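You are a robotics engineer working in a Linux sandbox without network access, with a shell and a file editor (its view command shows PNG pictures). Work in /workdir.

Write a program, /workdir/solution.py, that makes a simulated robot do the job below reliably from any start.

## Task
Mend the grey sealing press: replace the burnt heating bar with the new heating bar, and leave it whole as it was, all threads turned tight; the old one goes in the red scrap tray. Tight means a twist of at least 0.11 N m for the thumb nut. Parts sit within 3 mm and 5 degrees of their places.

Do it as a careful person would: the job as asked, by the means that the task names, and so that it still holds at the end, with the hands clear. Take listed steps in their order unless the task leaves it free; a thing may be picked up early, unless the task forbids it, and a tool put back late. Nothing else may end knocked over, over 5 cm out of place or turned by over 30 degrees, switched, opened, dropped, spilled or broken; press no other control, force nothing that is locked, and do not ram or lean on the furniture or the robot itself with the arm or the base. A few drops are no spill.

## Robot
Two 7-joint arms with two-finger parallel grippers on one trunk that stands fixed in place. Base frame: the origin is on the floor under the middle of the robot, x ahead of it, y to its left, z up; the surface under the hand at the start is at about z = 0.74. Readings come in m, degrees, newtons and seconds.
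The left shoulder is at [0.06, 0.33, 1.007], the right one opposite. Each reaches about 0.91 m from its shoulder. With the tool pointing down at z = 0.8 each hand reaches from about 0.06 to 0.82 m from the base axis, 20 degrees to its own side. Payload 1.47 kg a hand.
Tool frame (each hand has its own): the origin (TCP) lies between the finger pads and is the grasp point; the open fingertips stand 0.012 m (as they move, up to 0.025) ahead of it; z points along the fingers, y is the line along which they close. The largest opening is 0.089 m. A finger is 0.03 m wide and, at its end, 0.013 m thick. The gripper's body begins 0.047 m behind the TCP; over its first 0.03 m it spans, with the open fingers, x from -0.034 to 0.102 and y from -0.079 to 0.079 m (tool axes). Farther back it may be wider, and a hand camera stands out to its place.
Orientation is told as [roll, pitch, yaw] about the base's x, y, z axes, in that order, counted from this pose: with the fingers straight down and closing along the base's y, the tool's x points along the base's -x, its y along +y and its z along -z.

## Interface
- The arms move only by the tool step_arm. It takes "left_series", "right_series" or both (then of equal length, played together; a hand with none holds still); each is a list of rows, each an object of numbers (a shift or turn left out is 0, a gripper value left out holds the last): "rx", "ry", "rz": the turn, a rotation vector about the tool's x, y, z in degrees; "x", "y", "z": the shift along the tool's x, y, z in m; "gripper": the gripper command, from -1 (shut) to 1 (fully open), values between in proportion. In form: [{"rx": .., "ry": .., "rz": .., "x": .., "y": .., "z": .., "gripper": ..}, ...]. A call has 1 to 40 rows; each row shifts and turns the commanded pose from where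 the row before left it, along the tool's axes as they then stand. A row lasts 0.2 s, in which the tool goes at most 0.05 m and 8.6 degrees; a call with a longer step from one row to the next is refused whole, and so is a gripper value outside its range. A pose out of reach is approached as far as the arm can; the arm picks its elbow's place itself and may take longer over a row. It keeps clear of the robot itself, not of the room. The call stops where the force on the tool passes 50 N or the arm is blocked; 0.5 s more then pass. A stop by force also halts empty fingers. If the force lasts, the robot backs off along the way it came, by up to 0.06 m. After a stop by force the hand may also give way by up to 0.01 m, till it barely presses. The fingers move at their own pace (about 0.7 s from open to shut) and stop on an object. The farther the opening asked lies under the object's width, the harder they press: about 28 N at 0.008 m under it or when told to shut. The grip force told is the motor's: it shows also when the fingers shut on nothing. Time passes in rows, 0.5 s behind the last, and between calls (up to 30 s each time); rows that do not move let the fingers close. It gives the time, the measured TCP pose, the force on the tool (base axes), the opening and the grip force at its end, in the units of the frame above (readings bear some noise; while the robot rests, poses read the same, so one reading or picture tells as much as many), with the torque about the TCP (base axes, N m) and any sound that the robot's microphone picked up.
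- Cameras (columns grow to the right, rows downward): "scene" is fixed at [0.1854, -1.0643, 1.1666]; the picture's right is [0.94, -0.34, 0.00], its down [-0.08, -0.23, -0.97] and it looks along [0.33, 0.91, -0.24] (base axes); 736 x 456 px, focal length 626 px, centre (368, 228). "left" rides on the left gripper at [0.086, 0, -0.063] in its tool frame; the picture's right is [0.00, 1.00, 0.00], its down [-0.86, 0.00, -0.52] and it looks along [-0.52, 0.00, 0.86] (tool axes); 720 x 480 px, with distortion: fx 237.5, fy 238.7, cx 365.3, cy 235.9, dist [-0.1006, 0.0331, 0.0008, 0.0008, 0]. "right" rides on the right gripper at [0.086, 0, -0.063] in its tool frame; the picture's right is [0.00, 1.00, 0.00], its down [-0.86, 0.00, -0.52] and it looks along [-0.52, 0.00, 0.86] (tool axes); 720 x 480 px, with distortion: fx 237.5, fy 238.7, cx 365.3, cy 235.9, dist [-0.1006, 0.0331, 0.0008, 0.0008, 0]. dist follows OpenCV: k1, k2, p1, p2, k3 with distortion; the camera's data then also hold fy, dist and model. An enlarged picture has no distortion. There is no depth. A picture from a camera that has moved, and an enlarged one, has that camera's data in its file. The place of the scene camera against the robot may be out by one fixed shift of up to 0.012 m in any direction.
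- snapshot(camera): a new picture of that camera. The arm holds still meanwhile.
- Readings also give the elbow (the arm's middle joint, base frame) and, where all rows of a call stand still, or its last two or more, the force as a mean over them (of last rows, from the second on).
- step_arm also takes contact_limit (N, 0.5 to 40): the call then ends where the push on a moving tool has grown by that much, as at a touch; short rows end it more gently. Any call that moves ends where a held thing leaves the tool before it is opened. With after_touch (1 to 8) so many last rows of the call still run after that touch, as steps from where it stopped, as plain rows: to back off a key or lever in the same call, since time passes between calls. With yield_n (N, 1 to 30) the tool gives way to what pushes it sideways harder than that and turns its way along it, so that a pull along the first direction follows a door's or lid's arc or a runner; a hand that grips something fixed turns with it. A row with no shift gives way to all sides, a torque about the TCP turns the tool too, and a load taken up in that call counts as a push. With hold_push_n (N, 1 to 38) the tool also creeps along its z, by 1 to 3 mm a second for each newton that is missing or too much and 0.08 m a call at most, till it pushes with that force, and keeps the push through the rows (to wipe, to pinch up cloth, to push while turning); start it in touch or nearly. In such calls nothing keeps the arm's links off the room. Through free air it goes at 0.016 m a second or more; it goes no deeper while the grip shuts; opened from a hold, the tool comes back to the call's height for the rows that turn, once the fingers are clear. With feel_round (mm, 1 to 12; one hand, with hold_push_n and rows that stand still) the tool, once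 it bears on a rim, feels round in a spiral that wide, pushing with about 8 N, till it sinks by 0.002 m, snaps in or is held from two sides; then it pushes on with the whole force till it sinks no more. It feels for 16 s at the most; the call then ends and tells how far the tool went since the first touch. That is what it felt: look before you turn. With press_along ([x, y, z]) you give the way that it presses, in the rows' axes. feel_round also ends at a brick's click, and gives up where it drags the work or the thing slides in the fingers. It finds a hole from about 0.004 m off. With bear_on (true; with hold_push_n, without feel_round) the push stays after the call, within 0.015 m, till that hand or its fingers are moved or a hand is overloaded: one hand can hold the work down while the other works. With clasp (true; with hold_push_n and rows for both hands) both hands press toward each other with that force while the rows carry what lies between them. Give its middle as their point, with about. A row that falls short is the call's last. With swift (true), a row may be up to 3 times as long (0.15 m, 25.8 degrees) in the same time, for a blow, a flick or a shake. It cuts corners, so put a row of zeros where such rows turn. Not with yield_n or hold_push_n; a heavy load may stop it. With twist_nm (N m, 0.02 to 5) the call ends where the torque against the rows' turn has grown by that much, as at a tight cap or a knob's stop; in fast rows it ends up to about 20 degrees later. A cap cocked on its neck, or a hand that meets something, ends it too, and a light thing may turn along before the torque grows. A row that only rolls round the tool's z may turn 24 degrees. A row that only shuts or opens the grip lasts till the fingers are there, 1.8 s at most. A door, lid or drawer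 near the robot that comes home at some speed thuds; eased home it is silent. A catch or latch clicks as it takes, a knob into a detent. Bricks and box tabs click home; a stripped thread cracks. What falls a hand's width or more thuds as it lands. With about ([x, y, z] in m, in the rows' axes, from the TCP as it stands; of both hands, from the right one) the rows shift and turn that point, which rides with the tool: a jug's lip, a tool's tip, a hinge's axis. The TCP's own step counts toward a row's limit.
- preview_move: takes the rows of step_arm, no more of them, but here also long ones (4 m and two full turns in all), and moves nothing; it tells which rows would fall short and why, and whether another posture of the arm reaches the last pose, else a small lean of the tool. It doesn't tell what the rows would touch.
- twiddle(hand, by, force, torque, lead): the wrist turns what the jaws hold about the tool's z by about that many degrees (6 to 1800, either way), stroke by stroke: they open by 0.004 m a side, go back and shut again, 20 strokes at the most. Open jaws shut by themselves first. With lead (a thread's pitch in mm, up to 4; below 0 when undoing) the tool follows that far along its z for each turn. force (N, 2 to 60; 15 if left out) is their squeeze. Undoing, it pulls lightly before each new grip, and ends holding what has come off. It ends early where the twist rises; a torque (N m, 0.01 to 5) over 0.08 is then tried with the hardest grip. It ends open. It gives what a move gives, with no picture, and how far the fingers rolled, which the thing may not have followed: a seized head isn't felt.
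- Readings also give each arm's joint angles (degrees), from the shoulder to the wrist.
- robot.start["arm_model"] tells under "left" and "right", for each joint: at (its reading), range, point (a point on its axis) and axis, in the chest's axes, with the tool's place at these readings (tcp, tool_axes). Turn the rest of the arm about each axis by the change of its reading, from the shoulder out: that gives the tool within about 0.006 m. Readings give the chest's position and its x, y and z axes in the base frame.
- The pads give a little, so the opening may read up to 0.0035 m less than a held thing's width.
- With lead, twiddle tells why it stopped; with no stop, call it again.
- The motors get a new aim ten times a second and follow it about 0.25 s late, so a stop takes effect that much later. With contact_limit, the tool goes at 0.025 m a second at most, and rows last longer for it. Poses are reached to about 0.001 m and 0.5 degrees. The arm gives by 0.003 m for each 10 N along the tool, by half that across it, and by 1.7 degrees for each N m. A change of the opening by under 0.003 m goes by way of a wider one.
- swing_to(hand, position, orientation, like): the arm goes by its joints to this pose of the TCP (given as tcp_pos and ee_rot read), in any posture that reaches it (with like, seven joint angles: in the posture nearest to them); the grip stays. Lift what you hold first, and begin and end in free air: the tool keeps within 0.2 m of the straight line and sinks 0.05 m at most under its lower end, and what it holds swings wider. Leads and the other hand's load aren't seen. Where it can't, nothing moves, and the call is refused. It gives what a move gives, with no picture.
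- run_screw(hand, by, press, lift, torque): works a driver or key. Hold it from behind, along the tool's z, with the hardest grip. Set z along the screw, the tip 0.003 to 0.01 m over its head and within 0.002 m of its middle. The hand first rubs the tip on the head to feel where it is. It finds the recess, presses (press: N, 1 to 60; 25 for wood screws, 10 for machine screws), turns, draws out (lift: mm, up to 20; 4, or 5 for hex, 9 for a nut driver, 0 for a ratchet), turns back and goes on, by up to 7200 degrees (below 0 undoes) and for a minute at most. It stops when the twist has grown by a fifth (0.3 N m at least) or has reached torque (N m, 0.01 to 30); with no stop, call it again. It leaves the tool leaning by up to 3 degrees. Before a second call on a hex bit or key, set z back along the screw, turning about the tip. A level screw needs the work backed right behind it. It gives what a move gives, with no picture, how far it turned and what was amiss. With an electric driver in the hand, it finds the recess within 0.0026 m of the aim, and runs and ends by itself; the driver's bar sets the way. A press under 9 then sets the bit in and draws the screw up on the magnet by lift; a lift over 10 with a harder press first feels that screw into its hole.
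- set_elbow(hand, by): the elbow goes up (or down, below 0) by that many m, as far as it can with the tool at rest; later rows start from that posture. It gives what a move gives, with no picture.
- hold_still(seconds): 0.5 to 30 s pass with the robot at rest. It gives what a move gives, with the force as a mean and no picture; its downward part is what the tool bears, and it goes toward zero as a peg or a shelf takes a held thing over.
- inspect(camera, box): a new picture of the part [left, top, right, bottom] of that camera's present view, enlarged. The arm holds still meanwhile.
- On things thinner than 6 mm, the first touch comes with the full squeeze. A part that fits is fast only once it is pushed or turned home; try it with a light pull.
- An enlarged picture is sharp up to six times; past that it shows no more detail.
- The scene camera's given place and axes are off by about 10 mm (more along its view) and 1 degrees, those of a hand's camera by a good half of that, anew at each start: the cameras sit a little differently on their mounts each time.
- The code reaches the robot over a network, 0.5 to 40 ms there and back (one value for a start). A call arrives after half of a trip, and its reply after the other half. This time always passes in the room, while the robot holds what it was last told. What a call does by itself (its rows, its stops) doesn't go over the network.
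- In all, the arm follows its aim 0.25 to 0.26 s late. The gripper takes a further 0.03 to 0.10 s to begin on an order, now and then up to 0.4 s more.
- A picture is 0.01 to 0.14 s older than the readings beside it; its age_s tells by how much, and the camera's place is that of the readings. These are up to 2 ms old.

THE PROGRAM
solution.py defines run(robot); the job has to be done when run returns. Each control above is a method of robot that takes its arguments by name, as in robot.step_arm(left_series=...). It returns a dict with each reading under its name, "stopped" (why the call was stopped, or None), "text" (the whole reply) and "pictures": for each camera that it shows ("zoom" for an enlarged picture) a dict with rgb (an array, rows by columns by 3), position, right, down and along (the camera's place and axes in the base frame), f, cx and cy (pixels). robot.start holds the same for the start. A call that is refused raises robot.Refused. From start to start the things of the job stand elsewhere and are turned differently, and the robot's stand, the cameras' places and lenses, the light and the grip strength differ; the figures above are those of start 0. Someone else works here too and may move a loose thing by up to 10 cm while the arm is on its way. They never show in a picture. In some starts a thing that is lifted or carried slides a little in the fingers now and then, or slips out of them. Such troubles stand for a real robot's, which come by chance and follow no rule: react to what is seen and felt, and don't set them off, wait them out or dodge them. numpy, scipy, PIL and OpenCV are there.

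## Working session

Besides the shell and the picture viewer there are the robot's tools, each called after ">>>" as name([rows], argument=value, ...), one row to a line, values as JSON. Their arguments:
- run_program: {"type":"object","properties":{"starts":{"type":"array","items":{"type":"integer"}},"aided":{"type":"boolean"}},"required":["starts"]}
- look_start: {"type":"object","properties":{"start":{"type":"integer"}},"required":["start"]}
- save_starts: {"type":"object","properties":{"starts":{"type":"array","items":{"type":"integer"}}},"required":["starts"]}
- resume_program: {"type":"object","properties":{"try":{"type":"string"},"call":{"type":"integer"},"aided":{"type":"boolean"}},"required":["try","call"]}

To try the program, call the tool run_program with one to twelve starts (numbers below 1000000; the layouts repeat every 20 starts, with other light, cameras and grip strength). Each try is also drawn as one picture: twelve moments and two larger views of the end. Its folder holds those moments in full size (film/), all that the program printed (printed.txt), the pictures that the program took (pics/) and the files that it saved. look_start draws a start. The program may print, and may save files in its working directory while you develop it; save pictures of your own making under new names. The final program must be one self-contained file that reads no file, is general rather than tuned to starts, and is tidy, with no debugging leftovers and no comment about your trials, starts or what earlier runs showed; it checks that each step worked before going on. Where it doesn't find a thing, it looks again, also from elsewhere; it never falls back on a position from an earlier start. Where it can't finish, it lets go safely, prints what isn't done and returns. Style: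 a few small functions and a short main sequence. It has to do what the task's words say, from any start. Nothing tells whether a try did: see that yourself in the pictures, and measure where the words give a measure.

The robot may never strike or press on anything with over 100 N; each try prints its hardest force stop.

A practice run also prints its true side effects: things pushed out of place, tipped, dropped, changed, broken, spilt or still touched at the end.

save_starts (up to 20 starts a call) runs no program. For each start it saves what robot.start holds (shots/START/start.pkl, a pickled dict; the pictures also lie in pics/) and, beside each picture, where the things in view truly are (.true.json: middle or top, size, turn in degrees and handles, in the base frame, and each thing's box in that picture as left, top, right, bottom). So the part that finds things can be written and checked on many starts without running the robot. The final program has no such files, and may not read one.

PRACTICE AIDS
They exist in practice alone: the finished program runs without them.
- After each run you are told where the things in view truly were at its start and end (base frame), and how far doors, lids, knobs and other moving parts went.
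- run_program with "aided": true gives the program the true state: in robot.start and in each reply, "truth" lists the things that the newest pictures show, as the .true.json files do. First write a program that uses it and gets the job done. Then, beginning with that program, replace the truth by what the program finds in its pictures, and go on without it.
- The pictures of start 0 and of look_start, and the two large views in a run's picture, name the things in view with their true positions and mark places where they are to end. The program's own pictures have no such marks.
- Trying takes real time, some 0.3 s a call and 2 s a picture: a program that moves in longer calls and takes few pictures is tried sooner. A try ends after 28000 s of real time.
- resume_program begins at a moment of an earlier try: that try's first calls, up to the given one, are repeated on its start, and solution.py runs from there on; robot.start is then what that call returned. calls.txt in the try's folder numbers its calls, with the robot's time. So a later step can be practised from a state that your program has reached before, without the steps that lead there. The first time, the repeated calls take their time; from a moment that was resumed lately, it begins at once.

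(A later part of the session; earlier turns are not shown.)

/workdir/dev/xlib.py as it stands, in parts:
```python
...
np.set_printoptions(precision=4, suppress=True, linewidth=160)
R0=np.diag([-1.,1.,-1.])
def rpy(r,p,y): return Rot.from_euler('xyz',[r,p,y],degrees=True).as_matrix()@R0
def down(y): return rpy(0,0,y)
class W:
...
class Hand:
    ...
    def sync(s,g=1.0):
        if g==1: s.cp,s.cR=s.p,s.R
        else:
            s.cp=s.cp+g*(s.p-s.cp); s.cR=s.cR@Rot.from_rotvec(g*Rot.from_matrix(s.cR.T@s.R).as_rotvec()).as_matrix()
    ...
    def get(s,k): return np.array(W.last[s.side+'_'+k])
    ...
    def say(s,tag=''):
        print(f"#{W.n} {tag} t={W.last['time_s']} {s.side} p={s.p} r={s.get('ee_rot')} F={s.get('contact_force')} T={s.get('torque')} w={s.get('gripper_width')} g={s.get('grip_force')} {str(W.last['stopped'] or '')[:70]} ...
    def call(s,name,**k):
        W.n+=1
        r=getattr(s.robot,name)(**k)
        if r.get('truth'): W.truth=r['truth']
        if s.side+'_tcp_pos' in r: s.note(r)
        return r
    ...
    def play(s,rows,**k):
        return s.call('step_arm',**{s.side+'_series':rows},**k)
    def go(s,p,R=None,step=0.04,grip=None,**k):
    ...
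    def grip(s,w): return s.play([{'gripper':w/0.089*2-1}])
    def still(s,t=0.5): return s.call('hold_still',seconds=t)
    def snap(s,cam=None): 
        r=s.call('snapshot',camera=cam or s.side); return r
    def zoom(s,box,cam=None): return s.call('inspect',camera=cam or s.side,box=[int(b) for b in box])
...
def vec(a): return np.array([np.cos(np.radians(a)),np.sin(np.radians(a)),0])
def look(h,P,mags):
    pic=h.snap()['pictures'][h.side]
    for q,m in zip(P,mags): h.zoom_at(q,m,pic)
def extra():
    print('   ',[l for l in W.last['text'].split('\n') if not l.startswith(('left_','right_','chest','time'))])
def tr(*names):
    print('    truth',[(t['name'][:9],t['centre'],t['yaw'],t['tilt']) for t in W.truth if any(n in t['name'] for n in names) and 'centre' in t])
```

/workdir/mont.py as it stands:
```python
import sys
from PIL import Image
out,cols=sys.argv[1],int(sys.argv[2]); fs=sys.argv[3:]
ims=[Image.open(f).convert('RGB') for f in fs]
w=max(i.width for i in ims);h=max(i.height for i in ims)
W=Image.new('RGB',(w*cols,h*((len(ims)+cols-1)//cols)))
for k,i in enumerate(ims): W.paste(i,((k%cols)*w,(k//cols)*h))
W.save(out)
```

```bash
cd /workdir; head -c 4500 runs/007*/printed.txt | cut -c1-150
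```

```text
#2  t=30.7 right p=[ 0.623  -0.1764  0.8303] r=[   0.     0.  -160.3] F=[ 0.2 -0.9  0.2] T=[-0.01 -0.04  0.  ] w=0.031 g=0.2  
#4 break t=32.7 right p=[ 0.6229 -0.1763  0.8302] r=[   0.     0.1 -156. ] F=[1.8 1.2 0.8] T=[ 0.02 -0.02  0.02] w=0.0223 g=27.6  
#5 break t=33.6 right p=[ 0.6228 -0.1764  0.8302] r=[  -0.1    0.2 -152.3] F=[-0.1  1.3 -0.2] T=[ 0.   -0.01 -0.04] w=0.0223 g=27.9  
#6 break t=34.6 right p=[ 0.6229 -0.1762  0.8302] r=[   0.1   -0.2 -148. ] F=[-0.3  0.8 -0.1] T=[-0.02  0.   -0.03] w=0.0223 g=27.9  
#7 break t=35.5 right p=[ 0.6229 -0.1762  0.8303] r=[   0.1   -0.2 -144. ] F=[-0.3  1.1  0.9] T=[-0.01  0.04 -0.03] w=0.0223 g=28.0  
#8 back t=36.2 right p=[ 0.623  -0.1763  0.8302] r=[   0.    -0.2 -159.8] F=[-0.8 -0.7  2.5] T=[0.03 0.01 0.04] w=0.0223 g=27.9  
#9 turned t=38.5 right p=[ 0.6228 -0.1764  0.8306] r=[ 0.   0.4 20.2] F=[-2.6  0.4 -0.4] T=[-0.13  0.03  0.04] w=0.0223 g=28.0  
    truth [('thumb nut', [0.616, 0.055, 0.803], -88.0, 0), ('thumb nut', [0.623, -0.177, 0.803], 93.0, 0)]
#14 turned t=43.6 right p=[ 0.6228 -0.182   0.8289] r=[   0.1   -0.5 -145.7] F=[ 0.9 -1.3 -0.6] T=[ 0.07  0.04 -0.03] w=0.0 g=20.1 stopped in row 3 (r
    truth [('thumb nut', [0.621, 0.059, 0.803], -83.0, 0), ('thumb nut', [0.65, -0.171, 0.803], 34.0, 0)]
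#19 turned t=50.6 right p=[ 0.6224 -0.1807  0.8294] r=[   0.1   -0.3 -145.1] F=[ 0.7  0.4 -0.8] T=[0.02 0.02 0.01] w=0.0 g=22.7  
    truth [('thumb nut', [0.623, 0.053, 0.803], -81.0, 0), ('thumb nut', [0.658, -0.177, 0.804], -152.0, 0)]
#24 turned t=58.0 right p=[ 0.6212 -0.1797  0.8287] r=[   0.2   -0.2 -145. ] F=[-0.2 -0.2 -0.2] T=[-0.02  0.    0.02] w=0.0002 g=22.5  
    truth [('thumb nut', [0.623, 0.052, 0.803], -81.0, 0), ('thumb nut', [0.659, -0.177, 0.804], -8.0, 0)]
#29 turned t=64.6 right p=[ 0.6219 -0.1788  0.8293] r=[   0.1   -0.3 -145. ] F=[-0.7  0.3  0.1] T=[-0.03  0.   -0.03] w=0.0 g=22.6  
    truth [('thumb nut', [0.623, 0.052, 0.803], -81.0, 0), ('thumb nut', [0.659, -0.177, 0.804], 115.0, 0)]
#34 turned t=71.0 right p=[ 0.6215 -0.1796  0.829 ] r=[   0.1   -0.2 -145.1] F=[0.1 0.  0.6] T=[ 0.    0.04 -0.02] w=0.0001 g=22.9  
    truth [('thumb nut', [0.623, 0.052, 0.803], -81.0, 0), ('thumb nut', [0.659, -0.177, 0.804], -126.0, 0)]
#39 turned t=77.8 right p=[ 0.6214 -0.1796  0.8297] r=[   0.    -0.3 -144.9] F=[-0.5 -0.4  0.4] T=[0. 0. 0.] w=0.0 g=22.7  
    truth [('thumb nut', [0.623, 0.052, 0.803], -81.0, 0), ('thumb nut', [0.66, -0.177, 0.805], -1.0, 0)]
#42    pull t=79.9 right p=[ 0.6214 -0.1794  0.8315] r=[   0.    -0.3 -145. ] F=[ 0.   0.  -0.4] T=[-0.01 -0.01 -0.01] w=0.0 g=22.8  
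#44    pull2 t=82.0 right p=[ 0.6213 -0.1792  0.8335] r=[   0.    -0.3 -145. ] F=[ 0.6 -0.3  0.2] T=[0.   0.02 0.01] w=0.0 g=22.6  
#45 up t=84.8 right p=[ 0.6212 -0.1797  0.8637] r=[   0.    -0.3 -145. ] F=[-0.7  0.1  0.2] T=[ 0.01 -0.01  0.  ] w=0.0 g=23.0  
    truth [('thumb nut', [0.623, 0.052, 0.803], -81.0, 0), ('thumb nut', [0.66, -0.177, 0.805], -1.0, 0)]
#51 put t=92.7 right p=[ 0.5312 -0.2805  0.7645] r=[  0.    0.  -88.1] F=[ 0.7 -0.9  0.7] T=[0.02 0.   0.02] w=0.0 g=22.5 stopped in row 11 (right han
    truth [('thumb nut', [0.623, 0.052, 0.803], -81.0, 0), ('thumb nut', [0.66, -0.177, 0.805], -1.0, 0)]
#66 at nut t=106.8 left p=[0.6183 0.0549 0.834 ] r=[-0.3  0.4 91.5] F=[0.1 0.7 4.4] T=[-0.01 -0.08 -0.01] w=0.0346 g=0.5  
#68 tw t=108.1 left p=[0.6163 0.0555 0.8353] r=[-0.1  0.  91.6] F=[-0.1  1.   1.7] T=[0.   0.02 0.04] w=0.0 g=20.6 the grip shut on nothing 
    ['fingers rolled: 0.0', 'strokes: 0', 'stopped: the grip shut on nothing']
    truth [('thumb nut', [0.623, 0.052, 0.803], -80.0, 0), ('thumb nut', [0.66, -0.177, 0.805], -1.0, 0)]
```

```bash
cd /workdir; sed -n 26,38p runs/007*/calls.txt | tr '\n' ';'; grep -n "stopped" runs/007*/printed.txt | cut -c130-; ls runs/007*/film runs/007*/pics | tr '\n' ' '; python3 mont.py m.png 2 $(ls runs/007*/film/*.png | sed -n '4,6p') $(ls runs/007*/pics/*right.png | sed -n '2,4p')
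```

```text
26 35.5 s step_arm;27 36.2 s step_arm;28 38.5 s step_arm;29 38.5 s snapshot;30 39.5 s step_arm;31 41.6 s step_arm;32 42.7 s step_arm;33 43.6 s step_arm;34 43.6 s snapshot;35 45.0 s step_arm;36 47.2 s step_arm;37 48.3 s step_arm;38 50.6 s step_arm;0.1 stopped in row 3 (right hand): the held thing left the tool; the comma 
ped in row 11 (right hand): the force on the tool changed by as mu 

runs/007_start3/film: 00_0s.png 01_12s.png 02_19s.png 03_31s.png 04_42s.png 05_47s.png 06_61s.png 07_68s.png 08_80s.png 09_93s.png 10_98s.png 11_108s.png  runs/007_start3/pics: 036_right.json 036_right.png 042_right.json 042_right.png 048_right.json 048_right.png 054_right.json 054_right.png 060_right.json 060_right.png 066_right.json 066_right.png 072_right.json 072_right.png 081_right.json 081_right.png 082_zoom.json 082_zoom.png 089_right.json 089_right.png 090_zoom.json 090_zoom.png 094_right.json 094_right.png 095_zoom.json 095_zoom.png 096_zoom.json 096_zoom.png 101_left.json 101_left.png 102_zoom.json 102_zoom.png 104_zoom.json 104_zoom.png 106_left.json 106_left.png 
```

View /workdir/m.png

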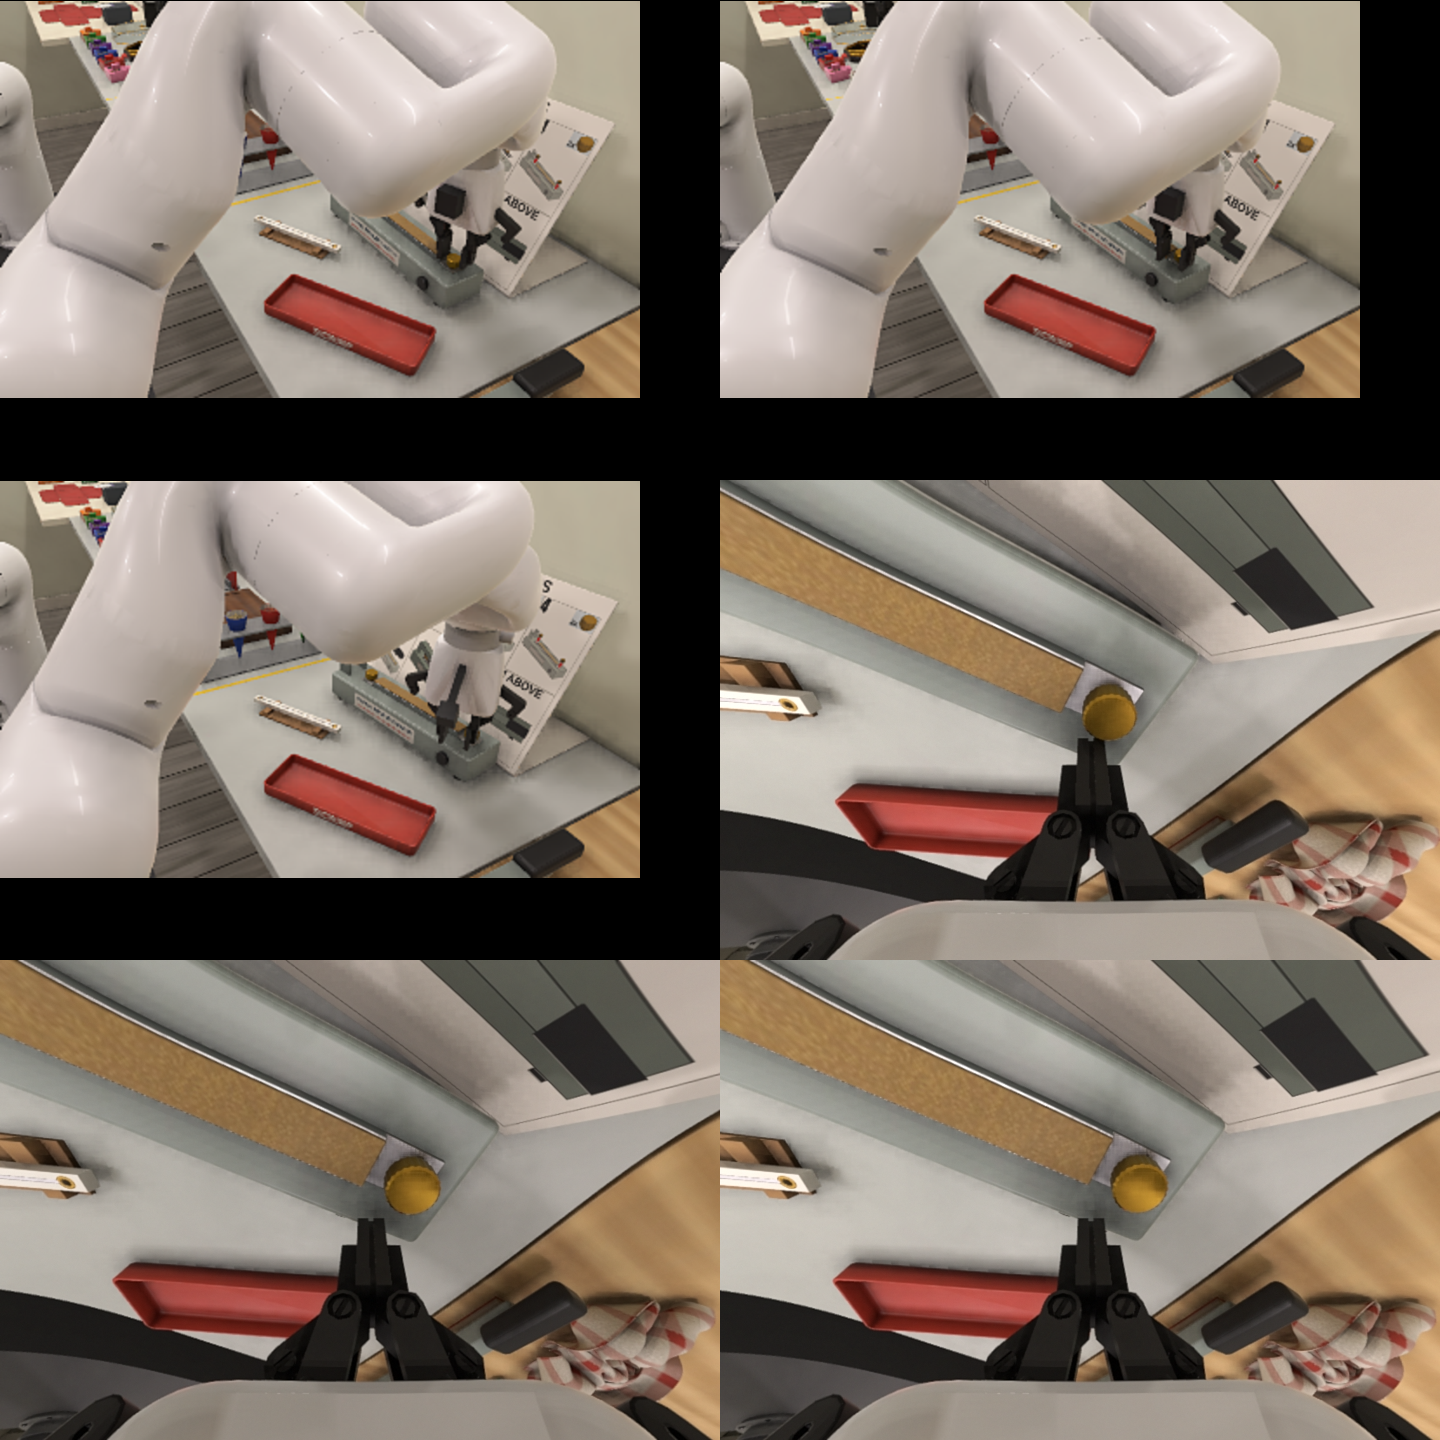

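```bash
cd /workdir/dev; cat >> xlib.py <<'E'
def turn(h,by,rise,step=20,**k):
    n=int(np.ceil(abs(by)/step))
    r=h.play([{'rz':by/n,'z':-rise/n}]*n,**k)
    h.cR=h.cR@Rot.from_euler('z',by,degrees=True).as_matrix(); h.cp=h.cp+Z*rise
    if r['stopped']: h.sync()
    return r
def js(h,tag=''): print(tag,W.last['time_s'],h.p,h.get('ee_rot'),h.get('joint angles'),h.get('elbow')[2])
E
cat > e6.py <<'E'
def run(robot):
    R=Hand(robot,'right'); L=Hand(robot,'left')
    L.go([0.35,0.4,1.08])
    R.go([0.6227,-0.177,0.9],down(-88)); js(R)
    R.go(R.cp,down(-160)); js(R)
    for k in range(2):
        for i in range(3): turn(R,-60,0.0001); js(R,'-')
        for i in range(3): turn(R,60,0); js(R,'+')
    turn(R,-180,0.0004); js(R,'--'); turn(R,180,0,step=23); js(R,'++')
    for i in range(3): R.play([{}]*3); js(R,'rest')
    turn(R,-180,0.0004); js(R,'--'); turn(R,180,0,step=23); js(R,'++')
E
cat xlib.py e6.py > ../solution.py
```

```text
(no output)
```

>>> run_program(starts=[3,23,43], aided=true)

```text
start 3: the program ran to its end; ended at 34 s after 22 calls; force stops 0; side effects: none; picture: runs/008_start3/film.png
truly, at the start (base frame, m): grey press body middle [0.615, -0.041, 0.789], turned -88.0 degrees; new heating bar middle [0.474, 0.069, 0.756], turned -62.0 degrees; cloth cover middle [0.619, -0.061, 0.798], turned -88.0 degrees; press arm middle [0.619, -0.046, 0.827], turned -88.0 degrees; thumb nut middle [0.616, 0.055, 0.803], turned -88.0 degrees; thumb nut middle [0.623, -0.177, 0.803], turned -88.0 degrees; scrap tray top [0.442, -0.162, 0.744], turned -59.0 degrees; yellow sample cone middle [0.387, 0.315, 0.806], turned -90.0 degrees; blue sample cone middle [0.463, 0.315, 0.806], turned -90.0 degrees; card rest middle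 [0.474, 0.069, 0.746], turned -62.0 degrees; red scrap tray middle [0.442, -0.162, 0.751], turned -59.0 degrees; red sample cone middle [0.539, 0.315, 0.806], turned -90.0 degrees; cone carrier middle [0.501, 0.315, 0.782], turned -90.0 degrees; green sample cone middle [0.615, 0.315, 0.806], turned -90.0 degrees
truly, at the end (base frame, m): grey press body middle [0.615, -0.041, 0.789], turned -88.0 degrees; new heating bar middle [0.474, 0.069, 0.756], turned -62.0 degrees; cloth cover middle [0.619, -0.061, 0.798], turned -88.0 degrees; press arm middle [0.619, -0.046, 0.827], turned -88.0 degrees; thumb nut middle [0.616, 0.055, 0.803], turned -88.0 degrees; thumb nut middle [0.623, -0.177, 0.803], turned -88.0 degrees; scrap tray top [0.442, -0.162, 0.744], turned -59.0 degrees; leaflet middle [0.785, -0.02, 0.873], turned -88.0 degrees; red scrap tray middle [0.442, -0.162, 0.751], turned -59.0 degrees; yellow sample cone middle [0.387, 0.315, 0.806], turned -90.0 degrees; blue sample cone middle [0.463, 0.315, 0.806], turned -90.0 degrees; toothpick pot middle [0.376, 0.47, 0.769], turned -90.0 degrees; red sample cone middle [0.539, 0.315, 0.806], turned -90.0 degrees; card rest middle [0.474, 0.069, 0.746], turned -62.0 degrees; cone carrier middle [0.501, 0.315, 0.782], turned -90.0 degrees; green sample cone middle [0.615, 0.315, 0.806], turned -90.0 degrees
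 5.1 [ 0.6234 -0.1759  0.8991] [ -0.3   0.  -87.9] [ 43.3  29.7 -34.6  93.7  18.5  62.7 -88.5] 1.2391
 7.6 [ 0.6225 -0.1765  0.8996] [   0.     0.  -160.1] [ 53.3  33.9 -48.   93.8  27.3  64.7 -21.7] 1.227
- 8.7 [ 0.6217 -0.1767  0.8999] [  0.1  -0.2 -99.8] [ 45.7  29.8 -37.3  94.5  19.6  62.4 -77.4] 1.2399
- 9.8 [ 0.6226 -0.1775  0.9005] [  0.   -0.3 -39.6] [  37.3   27.3  -26.6   94.8   13.3   61.  -133.6] 1.2464
- 11.4 [ 0.6231 -0.177   0.8996] [-0.1 -0.1 19.9] [  -8.6   27.9   29.    94.6  -15.1   61.4 -175.1] 1.244
+ 12.5 [ 0.6227 -0.1776  0.9006] [  0.    0.1 -40.2] [  -1.    26.2   19.4   94.6   -9.6   60.8 -118.5] 1.2497
+ 13.6 [ 0.6221 -0.177   0.9001] [   0.1   -0.1 -100.2] [  6.8  25.2  10.1  95.   -5.1  60.2 -61.2] 1.2501
+ 14.8 [ 0.6218 -0.1762  0.9007] [   0.1    0.1 -160.1] [14.3 24.8  1.2 95.2 -0.7 59.9 -4.2] 1.253
- 15.9 [ 0.6227 -0.1771  0.9005] [  0.2   0.  -99.7] [  6.2  25.2  10.8  95.1  -5.4  60.  -61.6] 1.2489
- 17.0 [ 0.6229 -0.1775  0.8994] [  0.3  -0.2 -39.8] [  -1.9   26.1   20.5   95.3  -10.3   60.  -118.4] 1.2498
- 18.4 [ 0.6233 -0.1763  0.8994] [ 0.   0.  20.2] [  -9.8   28.4   30.6   94.3  -16.    61.7 -174.8] 1.2418
+ 19.6 [ 0.6233 -0.1768  0.8993] [  0.1   0.1 -40. ] [  -2.2   26.6   20.9   94.6  -10.3   60.7 -118.3] 1.2461
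+ 20.7 [ 0.6228 -0.178   0.8999] [   0.     0.2 -100.2] [  5.5  25.4  11.5  95.   -5.4  60.1 -61.2] 1.2515
+ 21.9 [ 0.6232 -0.1778  0.9002] [   0.     0.2 -160. ] [13.2 25.   2.3 95.  -1.2 59.9 -4.1] 1.2493
-- 24.2 [ 0.6229 -0.1765  0.9004] [-0.2 -0.2 20.2] [  -8.5   27.7   29.    94.7  -15.2   61.2 -175.3] 1.2463
++ 26.3 [ 0.6235 -0.177   0.8997] [   0.     0.  -160.2] [14.3 25.2  1.1 94.7 -0.6 60.1 -4.2] 1.2511
rest 27.4 [ 0.6235 -0.1774  0.8994] [   0.    0. -160.] [14.2 25.2  1.2 94.7 -0.6 60.1 -4.4] 1.2511
rest 28.6 [ 0.6236 -0.1775  0.8994] [   0.    0. -160.] [14.2 25.2  1.2 94.7 -0.6 60.1 -4.4] 1.2511
rest 29.7 [ 0.6236 -0.1775  0.8994] [   0.    0. -160.] [14.2 25.2  1.2 94.7 -0.6 60.1 -4.4] 1.2511
-- 32.0 [ 0.623  -0.1771  0.8998] [-0.1 -0.2 20.3] [ -10.    28.1   30.7   94.7  -16.    61.4 -174.9] 1.2413
++ 34.1 [ 0.6225 -0.1773  0.9003] [  -0.2   -0.1 -160.4] [13.1 25.   2.4 94.9 -1.  60.2 -3.8] 1.2505

start 23: the program ran to its end; ended at 34 s after 22 calls; force stops 0; side effects: none; picture: runs/008_start23/film.png
truly, at the start (base frame, m): grey press body middle [0.615, -0.041, 0.789], turned -88.0 degrees; new heating bar middle [0.474, 0.069, 0.756], turned -62.0 degrees; cloth cover middle [0.619, -0.061, 0.798], turned -88.0 degrees; press arm middle [0.619, -0.046, 0.827], turned -88.0 degrees; thumb nut middle [0.616, 0.055, 0.803], turned -88.0 degrees; thumb nut middle [0.623, -0.177, 0.803], turned -88.0 degrees; scrap tray top [0.442, -0.162, 0.744], turned -59.0 degrees; red scrap tray middle [0.442, -0.162, 0.751], turned -59.0 degrees; yellow sample cone middle [0.387, 0.315, 0.806], turned -90.0 degrees; blue sample cone middle [0.463, 0.315, 0.806], turned -90.0 degrees; card rest middle [0.474, 0.069, 0.746],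 turned -62.0 degrees; red sample cone middle [0.539, 0.315, 0.806], turned -90.0 degrees; cone carrier middle [0.501, 0.315, 0.782], turned -90.0 degrees; green sample cone middle [0.615, 0.315, 0.806], turned -90.0 degrees
truly, at the end (base frame, m): grey press body middle [0.615, -0.041, 0.789], turned -88.0 degrees; new heating bar middle [0.474, 0.069, 0.756], turned -62.0 degrees; cloth cover middle [0.619, -0.061, 0.798], turned -88.0 degrees; press arm middle [0.619, -0.046, 0.827], turned -88.0 degrees; thumb nut middle [0.616, 0.055, 0.803], turned -88.0 degrees; thumb nut middle [0.623, -0.177, 0.803], turned -88.0 degrees; scrap tray top [0.442, -0.162, 0.744], turned -59.0 degrees; leaflet middle [0.785, -0.02, 0.873], turned -88.0 degrees; red scrap tray middle [0.442, -0.162, 0.751], turned -59.0 degrees; yellow sample cone middle [0.387, 0.315, 0.806], turned -90.0 degrees; blue sample cone middle [0.463, 0.315, 0.806], turned -90.0 degrees; toothpick pot middle [0.376, 0.47, 0.769], turned -90.0 degrees; red sample cone middle [0.539, 0.315, 0.806], turned -90.0 degrees; card rest middle [0.474, 0.069, 0.746], turned -62.0 degrees; cone carrier middle [0.501, 0.315, 0.782], turned -90.0 degrees; green sample cone middle [0.615, 0.315, 0.806], turned -90.0 degrees
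 4.9 [ 0.6222 -0.1773  0.8995] [ -0.3  -0.1 -87.9] [ 58.3  38.3 -56.2  92.9  33.8  67.7 -97.7] 1.2187
 7.4 [ 0.6225 -0.1768  0.9007] [   0.     0.3 -159.9] [ 65.1  46.4 -68.6  92.4  45.   72.7 -31.7] 1.1966
- 8.6 [ 0.6223 -0.1772  0.9006] [  0.2  -0.1 -99.7] [ 60.3  39.6 -59.1  93.2  35.9  68.1 -87.1] 1.2148
- 9.7 [ 0.6218 -0.1774  0.9011] [  0.1  -0.1 -39.9] [  53.6   33.6  -48.2   94.2   27.2   64.5 -141.9] 1.2313
- 11.3 [ 0.6215 -0.1774  0.9016] [-0.3 -0.1 20. ] [  -8.1   27.3   28.4   94.9  -14.7   61.3 -175.3] 1.2431
+ 12.5 [ 0.6218 -0.1774  0.901 ] [  0.   -0.1 -40.2] [  -0.5   25.9   18.8   95.    -9.4   60.6 -118.6] 1.2443
+ 13.6 [ 0.6219 -0.1774  0.9011] [  -0.1    0.1 -100.4] [  7.1  25.2   9.7  94.8  -4.6  60.5 -61.4] 1.2503
+ 14.7 [ 0.6227 -0.1777  0.9008] [   0.2    0.1 -160.2] [14.6 24.9  0.7 95.  -0.5 60.  -4.3] 1.2491
- 15.8 [ 0.6222 -0.1773  0.9006] [  0.2   0.  -99.6] [  6.5  25.1  10.4  95.2  -5.2  60.  -61.8] 1.2541
- 16.9 [ 0.6227 -0.177   0.8999] [ -0.1  -0.1 -39.9] [  -1.3   26.4   20.    94.6  -10.2   60.8 -118.4] 1.246
- 18.1 [ 0.6231 -0.1773  0.901 ] [ 0.  -0.2 20.2] [  -9.7   28.    30.2   94.7  -15.6   61.4 -175.1] 1.2407
+ 19.2 [ 0.6224 -0.1772  0.9018] [  0.   -0.1 -40.1] [  -1.7   26.2   20.4   94.7  -10.2   60.9 -118.2] 1.2478
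+ 20.3 [ 0.6228 -0.1774  0.9019] [  -0.1    0.  -100.3] [  5.9  25.4  11.2  94.5  -5.4  60.7 -61.1] 1.2474
+ 21.4 [ 0.622  -0.1775  0.9013] [   0.     0.  -160.1] [13.4 24.8  2.1 95.  -1.  60.2 -4.1] 1.2511
-- 23.8 [ 0.623 -0.177  0.9  ] [ 0.  -0.3 20.2] [  -9.    27.8   29.4   94.8  -15.1   61.2 -175.4] 1.2465
++ 25.9 [ 0.6234 -0.1768  0.8995] [   0.1    0.  -160.4] [14.1 25.2  1.3 94.7 -0.7 60.1 -3.9] 1.2487
rest 27.0 [ 0.6235 -0.177   0.8997] [   0.2    0.1 -160.1] [14.1 25.1  1.4 94.8 -0.9 60.  -4.1] 1.2497
rest 28.1 [ 0.6235 -0.177   0.8996] [   0.2    0.1 -160.1] [14.1 25.1  1.4 94.8 -0.9 60.  -4.1] 1.2497
rest 29.2 [ 0.6235 -0.177   0.8996] [   0.2    0.1 -160.1] [14.1 25.1  1.4 94.8 -0.9 60.  -4.1] 1.2497
-- 31.6 [ 0.6223 -0.1768  0.9015] [ 0.  -0.3 20.2] [ -10.2   27.9   30.8   94.8  -15.8   61.4 -174.9] 1.2465
++ 33.7 [ 0.6223 -0.1769  0.9   ] [  -0.3   -0.1 -160.1] [12.9 25.   2.6 94.9 -1.  60.2 -4.1] 1.251

start 43: the program ran to its end; ended at 35 s after 22 calls; force stops 0; side effects: none; picture: runs/008_start43/film.png
truly, at the start (base frame, m): grey press body middle [0.615, -0.041, 0.789], turned -88.0 degrees; new heating bar middle [0.474, 0.069, 0.756], turned -62.0 degrees; cloth cover middle [0.619, -0.061, 0.798], turned -88.0 degrees; press arm middle [0.619, -0.046, 0.827], turned -88.0 degrees; thumb nut middle [0.616, 0.055, 0.803], turned -88.0 degrees; thumb nut middle [0.623, -0.177, 0.803], turned -88.0 degrees; scrap tray top [0.442, -0.162, 0.744], turned -59.0 degrees; blue sample cone middle [0.463, 0.315, 0.806], turned -90.0 degrees; yellow sample cone middle [0.387, 0.315, 0.806], turned -90.0 degrees; red sample cone middle [0.539, 0.315, 0.806], turned -90.0 degrees; cone carrier middle [0.501, 0.315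, 0.782], turned -90.0 degrees; green sample cone middle [0.615, 0.315, 0.806], turned -90.0 degrees; card rest middle [0.474, 0.069, 0.746], turned -62.0 degrees; red scrap tray middle [0.442, -0.162, 0.751], turned -59.0 degrees; toothpick pot middle [0.376, 0.47, 0.769], turned -90.0 degrees
truly, at the end (base frame, m): grey press body middle [0.615, -0.041, 0.789], turned -88.0 degrees; new heating bar middle [0.474, 0.069, 0.756], turned -62.0 degrees; cloth cover middle [0.619, -0.061, 0.798], turned -88.0 degrees; press arm middle [0.619, -0.046, 0.827], turned -88.0 degrees; thumb nut middle [0.616, 0.055, 0.803], turned -88.0 degrees; thumb nut middle [0.623, -0.177, 0.803], turned -88.0 degrees; scrap tray top [0.442, -0.162, 0.744], turned -59.0 degrees; leaflet middle [0.785, -0.02, 0.873], turned -88.0 degrees; red scrap tray middle [0.442, -0.162, 0.751], turned -59.0 degrees; yellow sample cone middle [0.387, 0.315, 0.806], turned -90.0 degrees; blue sample cone middle [0.463, 0.315, 0.806], turned -90.0 degrees; toothpick pot middle [0.376, 0.47, 0.769], turned -90.0 degrees; card rest middle [0.474, 0.069, 0.746], turned -62.0 degrees; red sample cone middle [0.539, 0.315, 0.806], turned -90.0 degrees; cone carrier middle [0.501, 0.315, 0.782], turned -90.0 degrees; green sample cone middle [0.615, 0.315, 0.806], turned -90.0 degrees
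 6.0 [ 0.6226 -0.1758  0.9004] [ -0.3   0.1 -87.8] [ 42.5  29.1 -33.5  94.   17.8  62.5 -88.2] 1.2412
 9.3 [ 0.6223 -0.1764  0.8998] [  -0.1    0.  -159.8] [ 51.2  32.6 -45.   93.9  25.2  64.1 -20.8] 1.2327
- 10.4 [ 0.6237 -0.1773  0.9007] [  0.   -0.2 -99.5] [ 42.8  29.2 -33.8  94.   17.7  62.2 -76.5] 1.2414
- 11.5 [ 0.6234 -0.1768  0.9003] [ -0.1  -0.3 -39.6] [  34.7   26.8  -23.5   94.6   11.6   60.9 -132.6] 1.2473
- 13.0 [ 0.6229 -0.1775  0.9004] [ 0.  -0.3 20.1] [  -7.3   27.3   27.2   94.9  -13.9   60.9 -176.1] 1.2471
+ 14.1 [ 0.6229 -0.1768  0.9003] [  0.1  -0.1 -40.1] [   0.5   25.9   17.6   94.9   -8.8   60.4 -119. ] 1.2486
+ 15.2 [ 0.6226 -0.1769  0.8998] [  -0.1    0.  -100.1] [  8.   25.3   8.6  94.8  -4.1  60.3 -62.1] 1.2496
+ 16.3 [ 0.6226 -0.1775  0.8994] [   0.1   -0.1 -160.1] [15.6 25.1 -0.4 94.7  0.  60.3 -4.7] 1.2507
- 17.4 [ 0.6225 -0.1764  0.8997] [  0.2  -0.2 -99.7] [  7.6  25.2   9.3  95.   -4.9  60.  -61.8] 1.2524
- 18.5 [ 0.6225 -0.1779  0.8995] [  0.1   0.1 -39.7] [  -0.8   26.1   19.1   94.9   -9.4   60.5 -119.1] 1.2483
- 19.6 [ 0.6225 -0.1773  0.8998] [ 0.  -0.1 20.2] [  -8.8   27.8   29.2   94.7  -15.    61.3 -175.4] 1.245
+ 20.8 [ 0.6227 -0.1768  0.8999] [  0.1   0.1 -40.1] [  -1.    26.3   19.6   94.8   -9.6   60.6 -118.5] 1.2499
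+ 21.9 [ 0.6226 -0.1772  0.8994] [  -0.1    0.2 -100.1] [  6.5  25.4  10.3  94.9  -4.9  60.1 -61.6] 1.2497
+ 23.0 [ 0.6224 -0.176   0.8997] [   0.2    0.1 -160. ] [14.3 25.   1.2 95.  -0.8 59.8 -4.1] 1.2516
-- 25.3 [ 0.6232 -0.1779  0.8994] [ 0.  -0.1 20.1] [ -10.1   28.3   30.7   94.5  -15.9   61.5 -174.8] 1.2445
++ 27.4 [ 0.6226 -0.1772  0.8995] [   0.    -0.2 -160.2] [13.2 25.2  2.4 94.7 -1.2 60.3 -3.8] 1.2503
rest 28.5 [ 0.623  -0.177   0.8997] [   0.1   -0.2 -159.8] [13.2 25.2  2.5 94.6 -1.3 60.4 -4.1] 1.2501
rest 29.6 [ 0.623  -0.177   0.8998] [   0.1   -0.2 -159.8] [13.2 25.2  2.5 94.6 -1.3 60.4 -4.1] 1.2501
rest 30.7 [ 0.623  -0.177   0.8998] [   0.1   -0.2 -159.8] [13.2 25.2  2.5 94.6 -1.3 60.4 -4.1] 1.2501
-- 33.0 [ 0.6225 -0.1767  0.8999] [-0.1 -0.3 20.4] [  -9.1   27.7   29.5   95.   -15.2   61.  -175.4] 1.2465
++ 35.1 [ 0.6223 -0.1761  0.8999] [  -0.1   -0.2 -160.3] [14.1 25.2  1.4 94.7 -0.7 60.3 -4. ] 1.2483
```

```bash
cd /workdir; ls -la --time-style=full-iso runs | tail -3
```

```text
drwxr-xr-x  4 agent agent 4096 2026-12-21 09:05:06.937559916 +0000 008_start23
drwxr-xr-x  4 agent agent 4096 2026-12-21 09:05:07.421559933 +0000 008_start3
drwxr-xr-x  4 agent agent 4096 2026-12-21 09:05:07.481559935 +0000 008_start43
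```

```bash
cd /workdir/dev; python3 - <<'E'
s=open('xlib.py').read()
s=s.replace("R0=np.diag","""import builtins
_log=open('log.txt','w')
def print(*a): builtins.print(*a,file=_log,flush=True)
R0=np.diag""",1)
open('xlib.py','w').write(s)
E
cat > e7.py <<'E'
def run(robot):
    R=Hand(robot,'right'); L=Hand(robot,'left')
    th=-88.3; u=vec(th); c=np.array([0.6194,-0.061,0])
    L.go([0.35,0.35,1.08])
    R.go(c+Z*0.90,down(th),grip=0.06)
    R.go(c+Z*0.838); R.grip(0); R.say('grip')
    R.go(c+Z*0.87,step=0.005); R.go(c+Z*0.92)
    R.go([0.5,-0.385,0.92],down(0)); R.go([0.5,-0.385,0.81])
    R.go([0.5,-0.385,0.74],step=0.004,contact_limit=4); R.say('put')
    R.grip(0.05); R.go([0.5,-0.385,0.92])
    n=np.array([0.6227,-0.177,0])
    R.go(n+Z*0.92,down(-180),grip=0.031); R.go(n+Z*0.831); js(R)
    R.grip(0)
    for i in range(16):
        turn(R,-150,0.8e-3*150/360,step=15); R.say('turned'); js(R)
        if R.get('gripper_width')<0.02: return
        if i>7:
            z=R.cp.copy(); R.go(z+Z*0.002,step=0.001); R.say('   pull')
            if R.get('contact_force')[2]>-2: 
                R.go(z+Z*0.004,step=0.001); R.still(); R.say('   pull2')
                if R.get('contact_force')[2]>-2: break
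            R.go(z)
        R.grip(0.031); turn(R,150,0,step=19); R.grip(0); R.say('  regrip')
    R.go(R.cp+Z*0.03,step=0.003); R.say('up')
    R.go(R.cp,down(th))
    look(R,[R.p+[0,0,-0.02]],[4]); tr('nut')
    q=np.array([0.60,-0.29,0])
    R.go(q+Z*0.87,down(0));  R.go(q+Z*0.80); R.go(q+Z*0.74,step=0.004,contact_limit=3); R.say('put')
    R.grip(0.035); R.go(q+Z*0.80); look(R,[q+Z*0.75],[4]); tr('nut')
    R.go(q+Z*0.90); R.go(n+Z*0.85); look(R,[n+Z*0.8],[6]);  R.zoom([480,240,560,320],'scene')
    R.go([0.4,-0.3,1.0])
    n=c-0.116*u
    L.go(n+Z*0.92,down(th+180),grip=0.034); L.go(n+Z*0.87); look(L,[n+Z*0.811],[4]); L.go(n+Z*0.831); L.say('at nut')
    L.zoom([370,170,460,270],'scene')
    for i in range(4):
        L.call('twiddle',hand='left',by=-1800,force=20,lead=-0.8); L.sync(); L.say('tw'); extra(); L.snap(); tr('nut')
        if L.get('grip_force')>3 or W.last['stopped']: break
E
cat xlib.py e7.py > ../solution.py
```

```text
(no output)
```

>>> run_program(starts=[3,23], aided=true)

```text
start 3: the program ran to its end; ended at 363 s after 117 calls; force stops 0; side effects: cover nut0 is still touched; picture: runs/009_start3/film.png
truly, at the start (base frame, m): grey press body middle [0.615, -0.041, 0.789], turned -88.0 degrees; new heating bar middle [0.474, 0.069, 0.756], turned -62.0 degrees; cloth cover middle [0.619, -0.061, 0.798], turned -88.0 degrees; press arm middle [0.619, -0.046, 0.827], turned -88.0 degrees; thumb nut middle [0.616, 0.055, 0.803], turned -88.0 degrees; thumb nut middle [0.623, -0.177, 0.803], turned -88.0 degrees; scrap tray top [0.442, -0.162, 0.744], turned -59.0 degrees; yellow sample cone middle [0.387, 0.315, 0.806], turned -90.0 degrees; blue sample cone middle [0.463, 0.315, 0.806], turned -90.0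 degrees; card rest middle [0.474, 0.069, 0.746], turned -62.0 degrees; red scrap tray middle [0.442, -0.162, 0.751], turned -59.0 degrees; red sample cone middle [0.539, 0.315, 0.806], turned -90.0 degrees; cone carrier middle [0.501, 0.315, 0.782], turned -90.0 degrees; green sample cone middle [0.615, 0.315, 0.806], turned -90.0 degrees
truly, at the end (base frame, m): grey press body middle [0.615, -0.041, 0.789], turned -88.0 degrees; new heating bar middle [0.474, 0.069, 0.756], turned -62.0 degrees; cloth cover middle [0.619, -0.061, 0.798], turned -88.0 degrees; press arm middle [0.485, -0.386, 0.762], turned 0.0 degrees; thumb nut middle [0.615, 0.055, 0.813], turned 150.0 degrees; thumb nut middle [0.601, -0.29, 0.748], turned 38.0 degrees; scrap tray top [0.442, -0.162, 0.744], turned -59.0 degrees; card rest middle [0.474, 0.069, 0.746], turned -62.0 degrees; leaflet middle [0.785, -0.02, 0.873], turned -88.0 degrees; green sample cone middle [0.615, 0.315, 0.806], turned -90.0 degrees; red sample cone middle [0.539, 0.315, 0.806], turned -90.0 degrees; cone carrier middle [0.501, 0.315, 0.782], turned -90.0 degrees; red scrap tray middle [0.442, -0.162, 0.751], turned -59.0 degrees; blue sample cone middle [0.463, 0.315, 0.806], turned -90.0 degrees; green t-shirt middle [0.356, -0.585, 0.762]; red checked tea towel middle [0.593, -0.567, 0.759]

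start 23: the program ran to its end; ended at 30 s after 15 calls; force stops 0; side effects: none; picture: runs/009_start23/film.png
truly, at the start (base frame, m): grey press body middle [0.615, -0.041, 0.789], turned -88.0 degrees; new heating bar middle [0.474, 0.069, 0.756], turned -62.0 degrees; cloth cover middle [0.619, -0.061, 0.798], turned -88.0 degrees; press arm middle [0.619, -0.046, 0.827], turned -88.0 degrees; thumb nut middle [0.616, 0.055, 0.803], turned -88.0 degrees; thumb nut middle [0.623, -0.177, 0.803], turned -88.0 degrees; scrap tray top [0.442, -0.162, 0.744], turned -59.0 degrees; red scrap tray middle [0.442, -0.162, 0.751], turned -59.0 degrees; yellow sample cone middle [0.387, 0.315, 0.806], turned -90.0 degrees; blue sample cone middle [0.463, 0.315, 0.806], turned -90.0 degrees; card rest middle [0.474, 0.069, 0.746], turned -62.0 degrees; red sample cone middle [0.539, 0.315, 0.806], turned -90.0 degrees; cone carrier middle [0.501, 0.315, 0.782], turned -90.0 degrees; green sample cone middle [0.615, 0.315, 0.806], turned -90.0 degrees
truly, at the end (base frame, m): grey press body middle [0.615, -0.041, 0.789], turned -88.0 degrees; new heating bar middle [0.474, 0.069, 0.756], turned -62.0 degrees; cloth cover middle [0.619, -0.061, 0.798], turned -88.0 degrees; press arm middle [0.483, -0.385, 0.762], turned 0.0 degrees; thumb nut middle [0.616, 0.055, 0.803], turned -88.0 degrees; thumb nut middle [0.623, -0.177, 0.803], turned -80.0 degrees; scrap tray top [0.442, -0.162, 0.744], turned -59.0 degrees; red scrap tray middle [0.442, -0.162, 0.751], turned -59.0 degrees; leaflet middle [0.785, -0.02, 0.873], turned -88.0 degrees; yellow sample cone middle [0.387, 0.315, 0.806], turned -90.0 degrees; blue sample cone middle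 [0.463, 0.315, 0.806], turned -90.0 degrees; card rest middle [0.474, 0.069, 0.746], turned -62.0 degrees; red sample cone middle [0.539, 0.315, 0.806], turned -90.0 degrees; toothpick pot middle [0.376, 0.47, 0.769], turned -90.0 degrees; cone carrier middle [0.501, 0.315, 0.782], turned -90.0 degrees; green sample cone middle [0.615, 0.315, 0.806], turned -90.0 degrees
```

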